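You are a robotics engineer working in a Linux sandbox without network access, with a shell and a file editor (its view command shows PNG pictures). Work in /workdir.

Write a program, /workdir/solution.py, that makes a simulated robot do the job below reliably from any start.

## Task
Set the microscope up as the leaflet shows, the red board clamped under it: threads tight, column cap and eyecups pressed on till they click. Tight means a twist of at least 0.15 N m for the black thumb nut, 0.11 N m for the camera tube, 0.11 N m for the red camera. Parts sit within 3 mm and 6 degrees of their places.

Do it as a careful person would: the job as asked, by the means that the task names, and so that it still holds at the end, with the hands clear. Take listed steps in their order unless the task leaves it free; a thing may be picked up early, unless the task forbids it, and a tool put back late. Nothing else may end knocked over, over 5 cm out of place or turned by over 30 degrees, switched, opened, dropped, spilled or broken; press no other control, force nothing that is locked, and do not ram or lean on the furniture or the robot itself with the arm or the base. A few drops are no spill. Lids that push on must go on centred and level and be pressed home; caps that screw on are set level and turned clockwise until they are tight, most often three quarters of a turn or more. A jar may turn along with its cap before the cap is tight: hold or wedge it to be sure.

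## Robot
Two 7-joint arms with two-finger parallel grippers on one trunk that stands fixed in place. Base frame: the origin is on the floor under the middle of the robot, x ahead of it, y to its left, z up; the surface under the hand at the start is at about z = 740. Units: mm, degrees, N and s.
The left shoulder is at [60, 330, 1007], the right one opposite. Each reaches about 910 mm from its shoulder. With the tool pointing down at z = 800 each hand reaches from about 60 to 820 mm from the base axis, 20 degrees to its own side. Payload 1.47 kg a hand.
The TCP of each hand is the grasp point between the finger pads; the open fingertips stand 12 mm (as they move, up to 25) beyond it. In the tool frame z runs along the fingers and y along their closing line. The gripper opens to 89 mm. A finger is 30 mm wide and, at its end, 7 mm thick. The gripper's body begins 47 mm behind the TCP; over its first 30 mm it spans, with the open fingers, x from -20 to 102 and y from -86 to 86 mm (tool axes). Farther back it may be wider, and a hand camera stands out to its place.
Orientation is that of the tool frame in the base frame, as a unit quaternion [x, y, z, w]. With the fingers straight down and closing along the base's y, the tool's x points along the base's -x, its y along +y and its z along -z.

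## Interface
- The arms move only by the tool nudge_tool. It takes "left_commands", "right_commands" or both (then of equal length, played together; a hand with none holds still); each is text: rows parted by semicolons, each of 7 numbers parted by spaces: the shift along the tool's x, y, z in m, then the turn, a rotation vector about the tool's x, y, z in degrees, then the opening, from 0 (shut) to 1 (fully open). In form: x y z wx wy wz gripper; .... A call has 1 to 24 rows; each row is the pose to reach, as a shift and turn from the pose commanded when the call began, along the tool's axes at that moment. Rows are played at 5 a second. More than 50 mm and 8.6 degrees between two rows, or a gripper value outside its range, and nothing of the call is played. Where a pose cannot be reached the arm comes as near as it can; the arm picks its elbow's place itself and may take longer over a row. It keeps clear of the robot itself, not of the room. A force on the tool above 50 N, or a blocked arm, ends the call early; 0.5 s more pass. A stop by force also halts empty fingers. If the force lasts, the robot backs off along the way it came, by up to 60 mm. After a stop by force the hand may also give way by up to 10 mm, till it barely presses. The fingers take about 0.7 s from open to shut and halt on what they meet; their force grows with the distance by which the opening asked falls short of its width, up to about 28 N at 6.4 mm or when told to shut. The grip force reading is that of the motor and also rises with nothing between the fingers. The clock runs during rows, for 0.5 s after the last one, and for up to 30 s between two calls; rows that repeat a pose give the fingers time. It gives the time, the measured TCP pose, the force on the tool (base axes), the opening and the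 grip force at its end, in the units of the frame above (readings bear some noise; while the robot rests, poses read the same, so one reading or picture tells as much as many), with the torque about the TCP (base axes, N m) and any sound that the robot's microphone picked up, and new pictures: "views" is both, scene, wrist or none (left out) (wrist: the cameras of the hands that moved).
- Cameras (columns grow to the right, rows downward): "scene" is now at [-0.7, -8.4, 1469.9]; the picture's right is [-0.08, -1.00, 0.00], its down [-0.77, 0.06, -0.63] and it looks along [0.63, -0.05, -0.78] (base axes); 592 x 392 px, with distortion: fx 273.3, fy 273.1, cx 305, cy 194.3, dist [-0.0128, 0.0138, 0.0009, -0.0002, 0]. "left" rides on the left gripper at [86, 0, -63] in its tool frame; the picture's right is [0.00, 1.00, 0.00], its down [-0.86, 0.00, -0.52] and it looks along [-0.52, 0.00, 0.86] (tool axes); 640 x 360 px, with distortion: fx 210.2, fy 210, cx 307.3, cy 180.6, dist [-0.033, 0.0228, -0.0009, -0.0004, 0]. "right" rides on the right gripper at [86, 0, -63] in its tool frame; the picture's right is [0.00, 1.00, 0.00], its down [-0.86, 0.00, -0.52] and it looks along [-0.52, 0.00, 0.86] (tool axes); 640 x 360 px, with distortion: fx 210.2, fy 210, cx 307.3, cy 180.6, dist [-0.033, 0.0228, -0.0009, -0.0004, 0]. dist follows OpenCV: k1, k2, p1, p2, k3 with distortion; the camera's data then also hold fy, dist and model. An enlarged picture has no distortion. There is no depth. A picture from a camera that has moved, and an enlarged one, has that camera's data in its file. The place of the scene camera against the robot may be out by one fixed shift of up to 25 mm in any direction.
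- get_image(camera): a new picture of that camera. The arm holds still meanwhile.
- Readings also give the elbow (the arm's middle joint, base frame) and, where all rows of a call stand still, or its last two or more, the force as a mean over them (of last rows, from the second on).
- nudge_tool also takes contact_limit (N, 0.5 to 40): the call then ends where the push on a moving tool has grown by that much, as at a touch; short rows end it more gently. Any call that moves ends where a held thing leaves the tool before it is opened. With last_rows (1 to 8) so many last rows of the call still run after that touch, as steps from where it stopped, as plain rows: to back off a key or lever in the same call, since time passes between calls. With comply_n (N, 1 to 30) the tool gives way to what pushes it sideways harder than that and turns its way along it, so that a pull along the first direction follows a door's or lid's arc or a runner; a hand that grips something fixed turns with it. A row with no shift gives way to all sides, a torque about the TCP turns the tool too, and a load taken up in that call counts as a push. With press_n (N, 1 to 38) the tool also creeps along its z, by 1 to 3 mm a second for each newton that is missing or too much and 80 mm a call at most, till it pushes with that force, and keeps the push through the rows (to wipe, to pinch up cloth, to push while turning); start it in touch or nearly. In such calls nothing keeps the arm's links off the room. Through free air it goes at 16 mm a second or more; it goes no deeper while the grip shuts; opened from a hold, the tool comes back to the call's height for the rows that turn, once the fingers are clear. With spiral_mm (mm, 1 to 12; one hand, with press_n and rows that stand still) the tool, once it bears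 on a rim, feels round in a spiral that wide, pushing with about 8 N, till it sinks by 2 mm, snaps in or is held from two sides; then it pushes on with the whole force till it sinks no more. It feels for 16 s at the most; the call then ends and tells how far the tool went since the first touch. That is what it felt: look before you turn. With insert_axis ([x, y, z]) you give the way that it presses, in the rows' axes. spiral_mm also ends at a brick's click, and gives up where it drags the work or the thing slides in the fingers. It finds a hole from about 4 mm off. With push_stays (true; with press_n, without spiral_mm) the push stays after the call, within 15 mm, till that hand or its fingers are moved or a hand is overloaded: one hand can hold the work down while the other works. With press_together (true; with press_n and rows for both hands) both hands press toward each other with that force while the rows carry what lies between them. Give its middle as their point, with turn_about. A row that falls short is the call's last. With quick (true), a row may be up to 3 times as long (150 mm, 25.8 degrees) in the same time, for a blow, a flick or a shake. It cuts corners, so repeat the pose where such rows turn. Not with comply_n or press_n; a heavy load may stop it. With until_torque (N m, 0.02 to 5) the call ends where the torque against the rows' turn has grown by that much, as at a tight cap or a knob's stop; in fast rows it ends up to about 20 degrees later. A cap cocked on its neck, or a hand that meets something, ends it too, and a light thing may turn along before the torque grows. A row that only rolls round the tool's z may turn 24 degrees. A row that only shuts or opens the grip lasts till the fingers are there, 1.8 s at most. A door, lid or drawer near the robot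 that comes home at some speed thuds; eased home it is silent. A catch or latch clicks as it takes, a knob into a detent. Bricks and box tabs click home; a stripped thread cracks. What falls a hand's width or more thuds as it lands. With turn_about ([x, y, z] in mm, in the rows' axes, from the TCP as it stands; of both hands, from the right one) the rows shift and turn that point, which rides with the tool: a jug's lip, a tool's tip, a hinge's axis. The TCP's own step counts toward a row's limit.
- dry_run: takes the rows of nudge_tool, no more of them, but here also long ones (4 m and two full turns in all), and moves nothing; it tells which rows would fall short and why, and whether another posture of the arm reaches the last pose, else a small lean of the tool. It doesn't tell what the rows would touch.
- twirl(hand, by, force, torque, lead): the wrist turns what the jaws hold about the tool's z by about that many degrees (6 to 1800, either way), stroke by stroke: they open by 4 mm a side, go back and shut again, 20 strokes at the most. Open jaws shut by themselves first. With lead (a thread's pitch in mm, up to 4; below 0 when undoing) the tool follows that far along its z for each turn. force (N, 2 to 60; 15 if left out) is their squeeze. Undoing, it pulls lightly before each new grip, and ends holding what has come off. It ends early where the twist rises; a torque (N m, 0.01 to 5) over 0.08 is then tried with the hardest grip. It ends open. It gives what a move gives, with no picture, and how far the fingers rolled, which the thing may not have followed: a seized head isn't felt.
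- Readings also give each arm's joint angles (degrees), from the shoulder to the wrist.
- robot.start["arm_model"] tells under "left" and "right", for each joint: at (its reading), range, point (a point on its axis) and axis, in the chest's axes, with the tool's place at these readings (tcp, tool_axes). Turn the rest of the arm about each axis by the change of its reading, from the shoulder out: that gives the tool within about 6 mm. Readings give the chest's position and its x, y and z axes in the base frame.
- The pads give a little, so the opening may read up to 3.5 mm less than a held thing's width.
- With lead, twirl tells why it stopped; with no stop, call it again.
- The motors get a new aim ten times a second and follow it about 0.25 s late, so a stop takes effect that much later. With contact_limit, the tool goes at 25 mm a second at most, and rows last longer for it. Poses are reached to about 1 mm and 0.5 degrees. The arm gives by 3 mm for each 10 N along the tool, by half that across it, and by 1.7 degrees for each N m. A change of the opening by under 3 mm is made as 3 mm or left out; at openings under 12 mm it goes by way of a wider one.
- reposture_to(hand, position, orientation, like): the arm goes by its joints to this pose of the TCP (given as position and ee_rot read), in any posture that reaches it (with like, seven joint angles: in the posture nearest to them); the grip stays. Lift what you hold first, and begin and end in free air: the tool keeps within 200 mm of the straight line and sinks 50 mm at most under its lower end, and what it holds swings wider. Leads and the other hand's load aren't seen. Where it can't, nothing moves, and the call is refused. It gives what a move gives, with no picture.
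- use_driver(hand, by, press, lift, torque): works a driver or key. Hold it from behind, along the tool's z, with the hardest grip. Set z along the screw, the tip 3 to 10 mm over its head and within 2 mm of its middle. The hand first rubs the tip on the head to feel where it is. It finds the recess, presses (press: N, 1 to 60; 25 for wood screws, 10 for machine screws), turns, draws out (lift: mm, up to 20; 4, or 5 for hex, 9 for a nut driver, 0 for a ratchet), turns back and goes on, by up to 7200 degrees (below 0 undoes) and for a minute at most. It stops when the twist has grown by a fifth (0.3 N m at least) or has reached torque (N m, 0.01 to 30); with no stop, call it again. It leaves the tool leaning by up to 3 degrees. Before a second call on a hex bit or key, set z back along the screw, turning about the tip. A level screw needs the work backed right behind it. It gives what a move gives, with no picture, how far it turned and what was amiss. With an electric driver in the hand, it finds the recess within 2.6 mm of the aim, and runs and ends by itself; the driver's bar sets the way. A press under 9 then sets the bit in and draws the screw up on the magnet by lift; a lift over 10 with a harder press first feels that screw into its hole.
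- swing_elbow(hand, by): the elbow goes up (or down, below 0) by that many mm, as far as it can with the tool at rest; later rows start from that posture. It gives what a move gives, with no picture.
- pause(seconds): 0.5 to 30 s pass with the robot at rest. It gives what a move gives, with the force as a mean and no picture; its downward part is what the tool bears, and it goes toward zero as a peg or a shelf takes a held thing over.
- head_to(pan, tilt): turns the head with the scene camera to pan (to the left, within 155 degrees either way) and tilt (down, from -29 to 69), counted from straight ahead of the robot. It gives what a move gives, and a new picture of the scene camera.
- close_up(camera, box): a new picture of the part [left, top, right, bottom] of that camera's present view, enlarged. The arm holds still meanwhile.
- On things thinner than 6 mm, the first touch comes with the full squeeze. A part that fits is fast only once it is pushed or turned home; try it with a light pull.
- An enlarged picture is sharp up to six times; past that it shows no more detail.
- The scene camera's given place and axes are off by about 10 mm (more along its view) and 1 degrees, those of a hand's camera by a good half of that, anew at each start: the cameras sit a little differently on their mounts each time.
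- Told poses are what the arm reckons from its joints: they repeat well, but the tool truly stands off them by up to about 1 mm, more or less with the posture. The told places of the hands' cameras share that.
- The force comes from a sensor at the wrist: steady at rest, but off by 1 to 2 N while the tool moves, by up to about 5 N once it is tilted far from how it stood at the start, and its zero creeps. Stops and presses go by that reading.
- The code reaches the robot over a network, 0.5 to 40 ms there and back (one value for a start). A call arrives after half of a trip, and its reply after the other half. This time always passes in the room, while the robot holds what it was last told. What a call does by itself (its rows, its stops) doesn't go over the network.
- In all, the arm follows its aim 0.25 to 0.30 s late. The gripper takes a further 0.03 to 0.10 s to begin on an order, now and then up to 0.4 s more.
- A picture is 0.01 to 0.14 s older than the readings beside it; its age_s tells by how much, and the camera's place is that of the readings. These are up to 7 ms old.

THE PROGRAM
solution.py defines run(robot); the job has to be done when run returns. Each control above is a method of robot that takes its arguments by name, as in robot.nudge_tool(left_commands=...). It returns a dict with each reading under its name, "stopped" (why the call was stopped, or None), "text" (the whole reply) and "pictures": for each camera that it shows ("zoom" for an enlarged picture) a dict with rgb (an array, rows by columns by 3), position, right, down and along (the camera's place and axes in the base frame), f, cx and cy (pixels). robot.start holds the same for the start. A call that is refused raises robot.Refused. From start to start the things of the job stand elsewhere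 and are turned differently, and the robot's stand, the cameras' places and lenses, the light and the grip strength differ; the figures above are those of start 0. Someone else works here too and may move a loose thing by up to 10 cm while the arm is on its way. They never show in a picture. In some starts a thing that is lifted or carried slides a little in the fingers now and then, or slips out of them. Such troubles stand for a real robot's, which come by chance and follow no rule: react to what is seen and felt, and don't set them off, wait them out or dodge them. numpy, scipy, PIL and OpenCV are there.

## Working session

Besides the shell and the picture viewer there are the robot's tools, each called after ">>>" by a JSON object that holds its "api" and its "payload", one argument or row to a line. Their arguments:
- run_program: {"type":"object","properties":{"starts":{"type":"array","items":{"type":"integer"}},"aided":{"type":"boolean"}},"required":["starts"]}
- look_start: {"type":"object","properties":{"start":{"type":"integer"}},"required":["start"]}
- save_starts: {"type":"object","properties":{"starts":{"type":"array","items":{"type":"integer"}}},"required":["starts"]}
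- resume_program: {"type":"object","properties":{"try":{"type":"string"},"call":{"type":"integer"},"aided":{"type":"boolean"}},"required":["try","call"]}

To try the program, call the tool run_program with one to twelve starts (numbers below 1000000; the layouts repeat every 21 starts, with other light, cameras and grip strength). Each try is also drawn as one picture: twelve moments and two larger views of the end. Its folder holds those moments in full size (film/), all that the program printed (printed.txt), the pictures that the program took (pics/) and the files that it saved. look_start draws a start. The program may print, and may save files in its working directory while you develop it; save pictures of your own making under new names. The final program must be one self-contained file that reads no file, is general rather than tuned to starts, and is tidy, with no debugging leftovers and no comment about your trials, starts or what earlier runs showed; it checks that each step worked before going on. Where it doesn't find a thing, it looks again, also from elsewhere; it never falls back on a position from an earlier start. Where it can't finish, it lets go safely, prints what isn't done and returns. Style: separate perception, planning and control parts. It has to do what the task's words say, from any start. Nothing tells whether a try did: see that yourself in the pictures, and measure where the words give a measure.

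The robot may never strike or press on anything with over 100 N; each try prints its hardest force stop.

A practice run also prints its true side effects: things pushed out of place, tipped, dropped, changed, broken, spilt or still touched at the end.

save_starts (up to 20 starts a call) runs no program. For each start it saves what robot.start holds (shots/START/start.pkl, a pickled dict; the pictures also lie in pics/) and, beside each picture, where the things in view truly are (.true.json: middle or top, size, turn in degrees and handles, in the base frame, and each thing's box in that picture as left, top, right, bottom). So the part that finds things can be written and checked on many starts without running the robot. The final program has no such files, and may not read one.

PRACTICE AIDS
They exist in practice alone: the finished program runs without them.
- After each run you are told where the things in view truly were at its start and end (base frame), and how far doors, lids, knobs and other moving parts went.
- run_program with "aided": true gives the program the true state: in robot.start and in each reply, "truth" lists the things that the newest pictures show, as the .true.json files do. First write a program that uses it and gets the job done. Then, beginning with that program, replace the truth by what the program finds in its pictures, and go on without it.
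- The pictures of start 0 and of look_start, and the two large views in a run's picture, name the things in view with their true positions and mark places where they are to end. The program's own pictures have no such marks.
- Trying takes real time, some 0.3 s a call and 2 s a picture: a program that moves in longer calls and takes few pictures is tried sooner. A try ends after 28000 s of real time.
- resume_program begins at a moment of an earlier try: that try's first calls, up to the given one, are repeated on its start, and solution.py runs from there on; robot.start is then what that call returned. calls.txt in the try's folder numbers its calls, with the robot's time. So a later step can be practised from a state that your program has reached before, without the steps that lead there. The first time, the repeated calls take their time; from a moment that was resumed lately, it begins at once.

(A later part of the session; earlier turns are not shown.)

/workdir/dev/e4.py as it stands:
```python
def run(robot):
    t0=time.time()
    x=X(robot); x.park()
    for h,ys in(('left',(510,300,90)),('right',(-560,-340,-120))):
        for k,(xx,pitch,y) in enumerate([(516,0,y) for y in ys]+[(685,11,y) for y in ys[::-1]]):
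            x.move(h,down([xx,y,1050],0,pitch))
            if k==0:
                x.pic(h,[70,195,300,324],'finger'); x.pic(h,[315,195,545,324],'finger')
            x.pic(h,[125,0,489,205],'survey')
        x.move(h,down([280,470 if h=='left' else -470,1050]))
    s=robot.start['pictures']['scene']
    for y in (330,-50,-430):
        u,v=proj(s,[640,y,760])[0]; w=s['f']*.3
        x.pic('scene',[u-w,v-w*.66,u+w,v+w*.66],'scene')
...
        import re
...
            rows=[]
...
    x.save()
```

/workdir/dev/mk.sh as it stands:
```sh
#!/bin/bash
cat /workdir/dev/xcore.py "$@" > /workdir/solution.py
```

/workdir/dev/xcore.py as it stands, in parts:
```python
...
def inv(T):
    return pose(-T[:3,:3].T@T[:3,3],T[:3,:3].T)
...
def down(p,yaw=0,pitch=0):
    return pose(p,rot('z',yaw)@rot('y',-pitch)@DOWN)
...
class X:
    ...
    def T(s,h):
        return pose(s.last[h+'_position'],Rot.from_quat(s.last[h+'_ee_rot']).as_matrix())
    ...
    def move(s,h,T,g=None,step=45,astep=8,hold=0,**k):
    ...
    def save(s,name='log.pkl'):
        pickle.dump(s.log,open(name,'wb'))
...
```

>>> {"api": "run_program", "payload": {
  "starts": [0,1,2,3,4,5,6,7,8,9]
}}

```text
start 0: the program ran to its end; ended at 38 s after 35 calls; force stops 0; side effects: none; picture: runs/007_start0/film.png
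truly, at the start (base frame, mm): blue board holder middle [656.0, -306.0, 757.0], turned -91.0 degrees; red logic board middle [552.0, -295.0, 755.0], turned -90.0 degrees; toe clamp middle [552.0, -375.0, 757.0], turned -90.0 degrees; toe clamp middle [552.0, -442.0, 757.0], turned -90.0 degrees; height sleeve middle [465.0, 262.0, 795.0], turned 3.0 degrees; focus arm middle [771.0, 369.0, 774.0], turned 81.0 degrees; zoom body middle [820.0, 143.0, 794.0], turned -128.0 degrees; binocular head middle [458.0, 147.0, 785.0], turned 8.0 degrees; eyepiece middle [463.0, 372.0, 764.0], turned 115.0 degrees; eyepiece middle [453.0, -24.0, 764.0], turned 3.0 degrees; spot lamp middle [700.0, -414.0, 787.0], turned -12.0 degrees; spot lamp middle [781.0, -247.0, 787.0], turned -15.0 degrees; black thumb nut middle [814.0, -65.0, 746.0], turned -76.0 degrees; black thumb nut middle [498.0, -590.0, 746.0], turned 148.0 degrees; column cap middle [426.0, -233.0, 748.0], turned -29.0 degrees; rubber eyecup middle [578.0, -616.0, 747.0], turned 32.0 degrees
truly, at the end (base frame, mm): blue board holder middle [656.0, -306.0, 757.0], turned -91.0 degrees; red logic board middle [552.0, -295.0, 755.0], turned -90.0 degrees; toe clamp middle [552.0, -375.0, 757.0], turned -90.0 degrees; toe clamp middle [552.0, -442.0, 757.0], turned -90.0 degrees; height sleeve middle [465.0, 262.0, 795.0], turned 3.0 degrees; focus arm middle [771.0, 369.0, 774.0], turned 81.0 degrees; zoom body middle [820.0, 143.0, 794.0], turned -128.0 degrees; binocular head middle [458.0, 147.0, 785.0], turned 8.0 degrees; eyepiece middle [463.0, 372.0, 764.0], turned 115.0 degrees; eyepiece middle [453.0, -24.0, 764.0], turned 3.0 degrees; spot lamp middle [700.0, -414.0, 787.0], turned -12.0 degrees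; spot lamp middle [781.0, -247.0, 787.0], turned -15.0 degrees; black thumb nut middle [814.0, -65.0, 746.0], turned -76.0 degrees; black thumb nut middle [498.0, -590.0, 746.0], turned 148.0 degrees; column cap middle [426.0, -233.0, 748.0], turned -29.0 degrees; rubber eyecup middle [578.0, -616.0, 747.0], turned 32.0 degrees
move right [ 690. -560. 1050.] err 10.4 0.4 None
38

start 1: the program ran to its end; ended at 32 s after 35 calls; force stops 0; side effects: none; picture: runs/007_start1/film.png
truly, at the start (base frame, mm): blue board holder middle [643.0, -396.0, 757.0], turned 98.0 degrees; red logic board middle [542.0, -252.0, 755.0], turned -91.0 degrees; toe clamp middle [541.0, -332.0, 757.0], turned -91.0 degrees; toe clamp middle [540.0, -399.0, 757.0], turned -91.0 degrees; height sleeve middle [895.0, 180.0, 795.0], turned 159.0 degrees; focus arm middle [706.0, 392.0, 777.0], turned 71.0 degrees; zoom body middle [694.0, 234.0, 794.0], turned 2.0 degrees; binocular head middle [472.0, 65.0, 785.0], turned 0.0 degrees; eyepiece middle [479.0, 453.0, 764.0], turned 7.0 degrees; eyepiece middle [649.0, 147.0, 764.0], turned -34.0 degrees; spot lamp middle [683.0, -535.0, 787.0], turned 14.0 degrees; spot lamp middle [725.0, -294.0, 787.0], turned -32.0 degrees; black thumb nut middle [453.0, -28.0, 746.0], turned -55.0 degrees; black thumb nut middle [631.0, -208.0, 746.0], turned 43.0 degrees; column cap middle [501.0, -113.0, 748.0], turned -153.0 degrees; rubber eyecup middle [467.0, -255.0, 753.0], turned 91.0 degrees
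truly, at the end (base frame, mm): blue board holder middle [643.0, -396.0, 757.0], turned 98.0 degrees; red logic board middle [542.0, -252.0, 755.0], turned -91.0 degrees; toe clamp middle [541.0, -332.0, 757.0], turned -91.0 degrees; toe clamp middle [540.0, -399.0, 757.0], turned -91.0 degrees; height sleeve middle [895.0, 180.0, 795.0], turned 159.0 degrees; focus arm middle [706.0, 392.0, 777.0], turned 71.0 degrees; zoom body middle [694.0, 234.0, 794.0], turned 2.0 degrees; binocular head middle [472.0, 65.0, 785.0], turned 0.0 degrees; eyepiece middle [479.0, 453.0, 764.0], turned 7.0 degrees; eyepiece middle [649.0, 147.0, 764.0], turned -34.0 degrees; spot lamp middle [683.0, -535.0, 787.0], turned 14.0 degrees; spot lamp middle [725.0, -294.0, 787.0], turned -32.0 degrees; black thumb nut middle [453.0, -28.0, 746.0], turned -55.0 degrees; black thumb nut middle [631.0, -208.0, 746.0], turned 43.0 degrees; column cap middle [501.0, -113.0, 748.0], turned -153.0 degrees; rubber eyecup middle [467.0, -255.0, 753.0], turned 91.0 degrees
move right [ 690. -560. 1050.] err 8.2 0.4 None
37

start 2: the program ran to its end; ended at 33 s after 35 calls; force stops 0; side effects: none; picture: runs/007_start2/film.png
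truly, at the start (base frame, mm): blue board holder middle [674.0, -278.0, 757.0], turned -94.0 degrees; red logic board middle [551.0, -235.0, 755.0], turned -86.0 degrees; toe clamp middle [556.0, -315.0, 757.0], turned -86.0 degrees; toe clamp middle [561.0, -382.0, 757.0], turned -86.0 degrees; height sleeve middle [778.0, 52.0, 795.0], turned -73.0 degrees; focus arm middle [805.0, 246.0, 778.0], turned -13.0 degrees; zoom body middle [565.0, 347.0, 794.0], turned 59.0 degrees; binocular head middle [461.0, 166.0, 791.0], turned 91.0 degrees; eyepiece middle [719.0, 421.0, 764.0], turned -67.0 degrees; eyepiece middle [486.0, 84.0, 764.0], turned -172.0 degrees; spot lamp middle [661.0, -416.0, 787.0], turned 69.0 degrees; spot lamp middle [833.0, -246.0, 787.0], turned -89.0 degrees; black thumb nut middle [508.0, -527.0, 746.0], turned 90.0 degrees; black thumb nut middle [477.0, -5.0, 746.0], turned -38.0 degrees; column cap middle [438.0, -294.0, 752.0], turned 0.0 degrees; rubber eyecup middle [452.0, -124.0, 747.0], turned -32.0 degrees
truly, at the end (base frame, mm): blue board holder middle [674.0, -278.0, 757.0], turned -94.0 degrees; red logic board middle [551.0, -235.0, 755.0], turned -86.0 degrees; toe clamp middle [556.0, -315.0, 757.0], turned -86.0 degrees; toe clamp middle [561.0, -382.0, 757.0], turned -86.0 degrees; height sleeve middle [778.0, 52.0, 795.0], turned -73.0 degrees; focus arm middle [805.0, 246.0, 778.0], turned -13.0 degrees; zoom body middle [565.0, 347.0, 794.0], turned 59.0 degrees; binocular head middle [461.0, 166.0, 791.0], turned 91.0 degrees; eyepiece middle [719.0, 421.0, 764.0], turned -67.0 degrees; eyepiece middle [486.0, 84.0, 764.0], turned -172.0 degrees; spot lamp middle [661.0, -416.0, 787.0], turned 69.0 degrees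; spot lamp middle [833.0, -246.0, 787.0], turned -89.0 degrees; black thumb nut middle [508.0, -527.0, 746.0], turned 90.0 degrees; black thumb nut middle [477.0, -5.0, 746.0], turned -38.0 degrees; column cap middle [438.0, -294.0, 752.0], turned 0.0 degrees; rubber eyecup middle [452.0, -124.0, 747.0], turned -32.0 degrees
move right [ 690. -560. 1050.] err 10.2 0.2 None
35

start 3: the program ran to its end; ended at 34 s after 35 calls; force stops 0; side effects: none; picture: runs/007_start3/film.png
truly, at the start (base frame, mm): blue board holder middle [664.0, -289.0, 757.0], turned 93.0 degrees; red logic board middle [543.0, -279.0, 755.0], turned -91.0 degrees; toe clamp middle [542.0, -359.0, 757.0], turned -91.0 degrees; toe clamp middle [541.0, -426.0, 757.0], turned -91.0 degrees; height sleeve middle [829.0, -50.0, 795.0], turned -96.0 degrees; focus arm middle [767.0, 360.0, 776.0], turned -154.0 degrees; zoom body middle [807.0, 111.0, 794.0], turned -121.0 degrees; binocular head middle [582.0, 142.0, 791.0], turned -90.0 degrees; eyepiece middle [527.0, 351.0, 764.0], turned 125.0 degrees; eyepiece middle [466.0, 31.0, 764.0], turned 20.0 degrees; spot lamp middle [625.0, -517.0, 787.0], turned 112.0 degrees; spot lamp middle [689.0, -449.0, 787.0], turned 176.0 degrees; black thumb nut middle [748.0, -421.0, 746.0], turned -15.0 degrees; black thumb nut middle [776.0, -151.0, 746.0], turned 100.0 degrees; column cap middle [489.0, -458.0, 754.0], turned -56.0 degrees; rubber eyecup middle [767.0, -275.0, 747.0], turned 138.0 degrees
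truly, at the end (base frame, mm): blue board holder middle [664.0, -289.0, 757.0], turned 93.0 degrees; red logic board middle [543.0, -279.0, 755.0], turned -91.0 degrees; toe clamp middle [542.0, -359.0, 757.0], turned -91.0 degrees; toe clamp middle [541.0, -426.0, 757.0], turned -91.0 degrees; height sleeve middle [829.0, -50.0, 795.0], turned -96.0 degrees; focus arm middle [767.0, 360.0, 776.0], turned -154.0 degrees; zoom body middle [807.0, 111.0, 794.0], turned -121.0 degrees; binocular head middle [582.0, 142.0, 791.0], turned -90.0 degrees; eyepiece middle [527.0, 351.0, 764.0], turned 125.0 degrees; eyepiece middle [466.0, 31.0, 764.0], turned 20.0 degrees; spot lamp middle [625.0, -517.0, 787.0], turned 112.0 degrees; spot lamp middle [689.0, -449.0, 787.0], turned 176.0 degrees; black thumb nut middle [748.0, -421.0, 746.0], turned -15.0 degrees; black thumb nut middle [776.0, -151.0, 746.0], turned 100.0 degrees; column cap middle [489.0, -458.0, 754.0], turned -56.0 degrees; rubber eyecup middle [767.0, -275.0, 747.0], turned 138.0 degrees
move right [ 690. -560. 1050.] err 8.8 0.6 None
34

start 4: the program ran to its end; ended at 34 s after 35 calls; force stops 0; side effects: none; picture: runs/007_start4/film.png
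truly, at the start (base frame, mm): blue board holder middle [829.0, -121.0, 757.0], turned 76.0 degrees; red logic board middle [552.0, -345.0, 755.0], turned -90.0 degrees; toe clamp middle [552.0, -425.0, 757.0], turned -90.0 degrees; toe clamp middle [552.0, -492.0, 757.0], turned -90.0 degrees; height sleeve middle [839.0, 51.0, 795.0], turned 84.0 degrees; focus arm middle [679.0, 296.0, 776.0], turned -70.0 degrees; zoom body middle [658.0, 96.0, 794.0], turned 144.0 degrees; binocular head middle [470.0, 234.0, 785.0], turned 5.0 degrees; eyepiece middle [530.0, 367.0, 764.0], turned -53.0 degrees; eyepiece middle [494.0, -143.0, 764.0], turned 101.0 degrees; spot lamp middle [630.0, -304.0, 787.0], turned -46.0 degrees; spot lamp middle [676.0, -464.0, 787.0], turned 81.0 degrees; black thumb nut middle [450.0, -648.0, 746.0], turned -46.0 degrees; black thumb nut middle [743.0, -295.0, 746.0], turned -150.0 degrees; column cap middle [744.0, -534.0, 748.0], turned 57.0 degrees; rubber eyecup middle [490.0, -513.0, 753.0], turned -69.0 degrees
truly, at the end (base frame, mm): blue board holder middle [829.0, -121.0, 757.0], turned 76.0 degrees; red logic board middle [552.0, -345.0, 755.0], turned -90.0 degrees; toe clamp middle [552.0, -425.0, 757.0], turned -90.0 degrees; toe clamp middle [552.0, -492.0, 757.0], turned -90.0 degrees; height sleeve middle [839.0, 51.0, 795.0], turned 84.0 degrees; focus arm middle [679.0, 296.0, 776.0], turned -70.0 degrees; zoom body middle [658.0, 96.0, 794.0], turned 144.0 degrees; binocular head middle [470.0, 234.0, 785.0], turned 5.0 degrees; eyepiece middle [530.0, 367.0, 764.0], turned -53.0 degrees; eyepiece middle [494.0, -143.0, 764.0], turned 101.0 degrees; spot lamp middle [630.0, -304.0, 787.0], turned -46.0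 degrees; spot lamp middle [676.0, -464.0, 787.0], turned 81.0 degrees; black thumb nut middle [450.0, -648.0, 746.0], turned -46.0 degrees; black thumb nut middle [743.0, -295.0, 746.0], turned -150.0 degrees; column cap middle [744.0, -534.0, 748.0], turned 57.0 degrees; rubber eyecup middle [490.0, -513.0, 753.0], turned -69.0 degrees
move right [ 690. -560. 1050.] err 7.2 0.6 None
34

start 5: the program ran to its end; ended at 36 s after 35 calls; force stops 0; side effects: none; picture: runs/007_start5/film.png
truly, at the start (base frame, mm): blue board holder middle [725.0, -346.0, 757.0], turned 0.0 degrees; red logic board middle [552.0, -145.0, 755.0], turned -90.0 degrees; toe clamp middle [552.0, -225.0, 757.0], turned -90.0 degrees; toe clamp middle [552.0, -292.0, 757.0], turned -90.0 degrees; height sleeve middle [892.0, 304.0, 795.0], turned -135.0 degrees; focus arm middle [825.0, 484.0, 776.0], turned -122.0 degrees; zoom body middle [708.0, 327.0, 794.0], turned 105.0 degrees; binocular head middle [538.0, 270.0, 791.0], turned -18.0 degrees; eyepiece middle [411.0, 343.0, 764.0], turned 30.0 degrees; eyepiece middle [448.0, 455.0, 764.0], turned -108.0 degrees; spot lamp middle [664.0, -179.0, 787.0], turned 174.0 degrees; spot lamp middle [726.0, -268.0, 787.0], turned 81.0 degrees; black thumb nut middle [442.0, -358.0, 750.0], turned 27.0 degrees; black thumb nut middle [844.0, -24.0, 746.0], turned -34.0 degrees; column cap middle [416.0, -309.0, 748.0], turned 176.0 degrees; rubber eyecup middle [438.0, -19.0, 747.0], turned 168.0 degrees
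truly, at the end (base frame, mm): blue board holder middle [725.0, -346.0, 757.0], turned 0.0 degrees; red logic board middle [552.0, -145.0, 755.0], turned -90.0 degrees; toe clamp middle [552.0, -225.0, 757.0], turned -90.0 degrees; toe clamp middle [552.0, -292.0, 757.0], turned -90.0 degrees; height sleeve middle [892.0, 304.0, 795.0], turned -135.0 degrees; focus arm middle [825.0, 484.0, 776.0], turned -122.0 degrees; zoom body middle [708.0, 327.0, 794.0], turned 105.0 degrees; binocular head middle [538.0, 270.0, 791.0], turned -18.0 degrees; eyepiece middle [411.0, 343.0, 764.0], turned 30.0 degrees; eyepiece middle [448.0, 455.0, 764.0], turned -108.0 degrees; spot lamp middle [664.0, -179.0, 787.0], turned 174.0 degrees; spot lamp middle [726.0, -268.0, 787.0], turned 81.0 degrees; black thumb nut middle [442.0, -358.0, 750.0], turned 27.0 degrees; black thumb nut middle [844.0, -24.0, 746.0], turned -34.0 degrees; column cap middle [416.0, -309.0, 748.0], turned 176.0 degrees; rubber eyecup middle [438.0, -19.0, 747.0], turned 168.0 degrees
move left [ 280.  470. 1050.] err 3.0 0.4 None
move right [ 690. -560. 1050.] err 10.3 0.4 None
36

start 6: the program ran to its end; ended at 35 s after 35 calls; force stops 0; side effects: none; picture: runs/007_start6/film.png
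truly, at the start (base frame, mm): blue board holder middle [645.0, -261.0, 757.0], turned -92.0 degrees; red logic board middle [526.0, -242.0, 755.0], turned -87.0 degrees; toe clamp middle [531.0, -321.0, 757.0], turned -87.0 degrees; toe clamp middle [534.0, -388.0, 757.0], turned -87.0 degrees; height sleeve middle [705.0, 124.0, 795.0], turned -29.0 degrees; focus arm middle [733.0, 351.0, 776.0], turned -152.0 degrees; zoom body middle [460.0, 64.0, 794.0], turned -73.0 degrees; binocular head middle [553.0, 186.0, 791.0], turned -92.0 degrees; eyepiece middle [490.0, 324.0, 764.0], turned -8.0 degrees; eyepiece middle [438.0, 312.0, 764.0], turned 139.0 degrees; spot lamp middle [778.0, -176.0, 787.0], turned 89.0 degrees; spot lamp middle [810.0, -8.0, 787.0], turned 74.0 degrees; black thumb nut middle [467.0, -148.0, 746.0], turned -95.0 degrees; black thumb nut middle [525.0, -468.0, 752.0], turned -103.0 degrees; column cap middle [673.0, -373.0, 748.0], turned 82.0 degrees; rubber eyecup middle [491.0, -71.0, 747.0], turned -46.0 degrees
truly, at the end (base frame, mm): blue board holder middle [645.0, -261.0, 757.0], turned -92.0 degrees; red logic board middle [526.0, -242.0, 755.0], turned -87.0 degrees; toe clamp middle [531.0, -321.0, 757.0], turned -87.0 degrees; toe clamp middle [534.0, -388.0, 757.0], turned -87.0 degrees; height sleeve middle [705.0, 124.0, 795.0], turned -29.0 degrees; focus arm middle [733.0, 351.0, 776.0], turned -152.0 degrees; zoom body middle [460.0, 64.0, 794.0], turned -73.0 degrees; binocular head middle [553.0, 186.0, 791.0], turned -92.0 degrees; eyepiece middle [490.0, 324.0, 764.0], turned -8.0 degrees; eyepiece middle [438.0, 312.0, 764.0], turned 139.0 degrees; spot lamp middle [778.0, -176.0, 787.0], turned 89.0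 degrees; spot lamp middle [810.0, -8.0, 787.0], turned 74.0 degrees; black thumb nut middle [467.0, -148.0, 746.0], turned -95.0 degrees; black thumb nut middle [525.0, -468.0, 752.0], turned -103.0 degrees; column cap middle [673.0, -373.0, 748.0], turned 82.0 degrees; rubber eyecup middle [491.0, -71.0, 747.0], turned -46.0 degrees
move right [ 690. -560. 1050.] err 10.6 0.2 None
36

start 7: the program ran to its end; ended at 34 s after 35 calls; force stops 0; side effects: none; picture: runs/007_start7/film.png
truly, at the start (base frame, mm): blue board holder middle [838.0, 36.0, 757.0], turned -46.0 degrees; red logic board middle [545.0, -255.0, 755.0], turned -90.0 degrees; toe clamp middle [545.0, -335.0, 757.0], turned -90.0 degrees; toe clamp middle [544.0, -402.0, 757.0], turned -90.0 degrees; height sleeve middle [707.0, 126.0, 795.0], turned 168.0 degrees; focus arm middle [742.0, 398.0, 774.0], turned -65.0 degrees; zoom body middle [658.0, 237.0, 794.0], turned 44.0 degrees; binocular head middle [474.0, 301.0, 776.0], turned 169.0 degrees; eyepiece middle [558.0, 266.0, 764.0], turned -91.0 degrees; eyepiece middle [462.0, -56.0, 764.0], turned 123.0 degrees; spot lamp middle [798.0, -69.0, 787.0], turned -20.0 degrees; spot lamp middle [709.0, -422.0, 787.0], turned 22.0 degrees; black thumb nut middle [649.0, -402.0, 746.0], turned -46.0 degrees; black thumb nut middle [521.0, -582.0, 746.0], turned 150.0 degrees; column cap middle [631.0, -560.0, 748.0], turned -164.0 degrees; rubber eyecup middle [646.0, -250.0, 747.0], turned -105.0 degrees
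truly, at the end (base frame, mm): blue board holder middle [838.0, 36.0, 757.0], turned -46.0 degrees; red logic board middle [545.0, -255.0, 755.0], turned -90.0 degrees; toe clamp middle [545.0, -335.0, 757.0], turned -90.0 degrees; toe clamp middle [544.0, -402.0, 757.0], turned -90.0 degrees; height sleeve middle [707.0, 126.0, 795.0], turned 168.0 degrees; focus arm middle [742.0, 398.0, 774.0], turned -65.0 degrees; zoom body middle [658.0, 237.0, 794.0], turned 44.0 degrees; binocular head middle [474.0, 301.0, 776.0], turned 169.0 degrees; eyepiece middle [558.0, 266.0, 764.0], turned -91.0 degrees; eyepiece middle [462.0, -56.0, 764.0], turned 123.0 degrees; spot lamp middle [798.0, -69.0, 787.0], turned -20.0 degrees; spot lamp middle [709.0, -422.0, 787.0], turned 22.0 degrees; black thumb nut middle [649.0, -402.0, 746.0], turned -46.0 degrees; black thumb nut middle [521.0, -582.0, 746.0], turned 150.0 degrees; column cap middle [631.0, -560.0, 748.0], turned -164.0 degrees; rubber eyecup middle [646.0, -250.0, 747.0], turned -105.0 degrees
move right [ 690. -560. 1050.] err 9.4 0.2 None
36

start 8: the program ran to its end; ended at 34 s after 35 calls; force stops 0; side effects: none; picture: runs/007_start8/film.png
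truly, at the start (base frame, mm): blue board holder middle [682.0, -283.0, 757.0], turned 106.0 degrees; red logic board middle [563.0, -238.0, 755.0], turned -93.0 degrees; toe clamp middle [559.0, -318.0, 757.0], turned -93.0 degrees; toe clamp middle [556.0, -385.0, 757.0], turned -93.0 degrees; height sleeve middle [646.0, 176.0, 795.0], turned -30.0 degrees; focus arm middle [552.0, 363.0, 776.0], turned 85.0 degrees; zoom body middle [879.0, 27.0, 794.0], turned -51.0 degrees; binocular head middle [819.0, 166.0, 785.0], turned 118.0 degrees; eyepiece middle [492.0, 57.0, 764.0], turned -37.0 degrees; eyepiece middle [447.0, 279.0, 764.0], turned 157.0 degrees; spot lamp middle [783.0, -326.0, 787.0], turned 37.0 degrees; spot lamp middle [793.0, -232.0, 787.0], turned 18.0 degrees; black thumb nut middle [498.0, 0.0, 746.0], turned 97.0 degrees; black thumb nut middle [489.0, -402.0, 752.0], turned -105.0 degrees; column cap middle [766.0, -430.0, 748.0], turned 0.0 degrees; rubber eyecup middle [434.0, -140.0, 747.0], turned -4.0 degrees
truly, at the end (base frame, mm): blue board holder middle [682.0, -283.0, 757.0], turned 106.0 degrees; red logic board middle [563.0, -238.0, 755.0], turned -93.0 degrees; toe clamp middle [559.0, -318.0, 757.0], turned -93.0 degrees; toe clamp middle [556.0, -385.0, 757.0], turned -93.0 degrees; height sleeve middle [646.0, 176.0, 795.0], turned -30.0 degrees; focus arm middle [552.0, 363.0, 776.0], turned 85.0 degrees; zoom body middle [879.0, 27.0, 794.0], turned -51.0 degrees; binocular head middle [819.0, 166.0, 785.0], turned 118.0 degrees; eyepiece middle [492.0, 57.0, 764.0], turned -37.0 degrees; eyepiece middle [447.0, 279.0, 764.0], turned 157.0 degrees; spot lamp middle [783.0, -326.0, 787.0], turned 37.0 degrees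; spot lamp middle [793.0, -232.0, 787.0], turned 18.0 degrees; black thumb nut middle [498.0, 0.0, 746.0], turned 97.0 degrees; black thumb nut middle [489.0, -402.0, 752.0], turned -105.0 degrees; column cap middle [766.0, -430.0, 748.0], turned 0.0 degrees; rubber eyecup middle [434.0, -140.0, 747.0], turned -4.0 degrees
36

start 9: the program ran to its end; ended at 35 s after 35 calls; force stops 0; side effects: none; picture: runs/007_start9/film.png
truly, at the start (base frame, mm): blue board holder middle [674.0, -164.0, 757.0], turned -96.0 degrees; red logic board middle [568.0, -135.0, 755.0], turned -93.0 degrees; toe clamp middle [564.0, -215.0, 757.0], turned -93.0 degrees; toe clamp middle [560.0, -282.0, 757.0], turned -93.0 degrees; height sleeve middle [482.0, 142.0, 795.0], turned 39.0 degrees; focus arm middle [750.0, 493.0, 777.0], turned -74.0 degrees; zoom body middle [873.0, 117.0, 794.0], turned -62.0 degrees; binocular head middle [766.0, 269.0, 785.0], turned 145.0 degrees; eyepiece middle [638.0, 314.0, 764.0], turned -17.0 degrees; eyepiece middle [505.0, 428.0, 764.0], turned -155.0 degrees; spot lamp middle [825.0, -56.0, 787.0], turned -114.0 degrees; spot lamp middle [759.0, -120.0, 787.0], turned -138.0 degrees; black thumb nut middle [669.0, -316.0, 746.0], turned 92.0 degrees; black thumb nut middle [714.0, -281.0, 746.0], turned -86.0 degrees; column cap middle [449.0, -109.0, 752.0], turned 143.0 degrees; rubber eyecup middle [513.0, -440.0, 747.0], turned -84.0 degrees
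truly, at the end (base frame, mm): blue board holder middle [674.0, -164.0, 757.0], turned -96.0 degrees; red logic board middle [568.0, -135.0, 755.0], turned -93.0 degrees; toe clamp middle [564.0, -215.0, 757.0], turned -93.0 degrees; toe clamp middle [560.0, -282.0, 757.0], turned -93.0 degrees; height sleeve middle [482.0, 142.0, 795.0], turned 39.0 degrees; focus arm middle [750.0, 493.0, 777.0], turned -74.0 degrees; zoom body middle [873.0, 117.0, 794.0], turned -62.0 degrees; binocular head middle [766.0, 269.0, 785.0], turned 145.0 degrees; eyepiece middle [638.0, 314.0, 764.0], turned -17.0 degrees; eyepiece middle [505.0, 428.0, 764.0], turned -155.0 degrees; spot lamp middle [825.0, -56.0, 787.0], turned -114.0 degrees; spot lamp middle [759.0, -120.0, 787.0], turned -138.0 degrees; black thumb nut middle [669.0, -316.0, 746.0], turned 92.0 degrees; black thumb nut middle [714.0, -281.0, 746.0], turned -86.0 degrees; column cap middle [449.0, -109.0, 752.0], turned 143.0 degrees; rubber eyecup middle [513.0, -440.0, 747.0], turned -84.0 degrees
move right [ 690. -560. 1050.] err 9.4 0.2 None
35
```

```bash
ls /workdir/runs
```

```text
002_start1
003_start1
004_start1
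005_start1
006_start8
007_start0
007_start1
007_start2
007_start3
007_start4
007_start5
007_start6
007_start7
007_start8
007_start9
```

```bash
cd /workdir/dev
python3 - <<'EOF'
s=open('e4.py').read()
s=s.replace("    x.save(); print(round(time.time()-t0))","""    if abs(robot.start['left_position'][0]-455.9)<1:
        import re
        for z,pitch in((780,0),(1060,0),(800,45)):
            x.move('left',down([600,330,max(z,1000)],0,pitch))
            rows=[]
            for r in range(600,900,4):
                D=inv(x.T('left'))@down([60+r,330,z],0,pitch); rows.append((r,' '.join('%.5f'%v for v in [*D[:3,3]/1000,0,0,0,1])))
            a={780:22,1060:0,800:51}[z]
            print(z,pitch,rows[a][0],robot.dry_run(left_commands=';'.join(t for r,t in rows[a:a+24]))['text'][:260])
    x.save()""").replace("690,8","685,11")
open('e4.py','w').write(s)
EOF
./mk.sh e4.py
```

```text
(no output)
```

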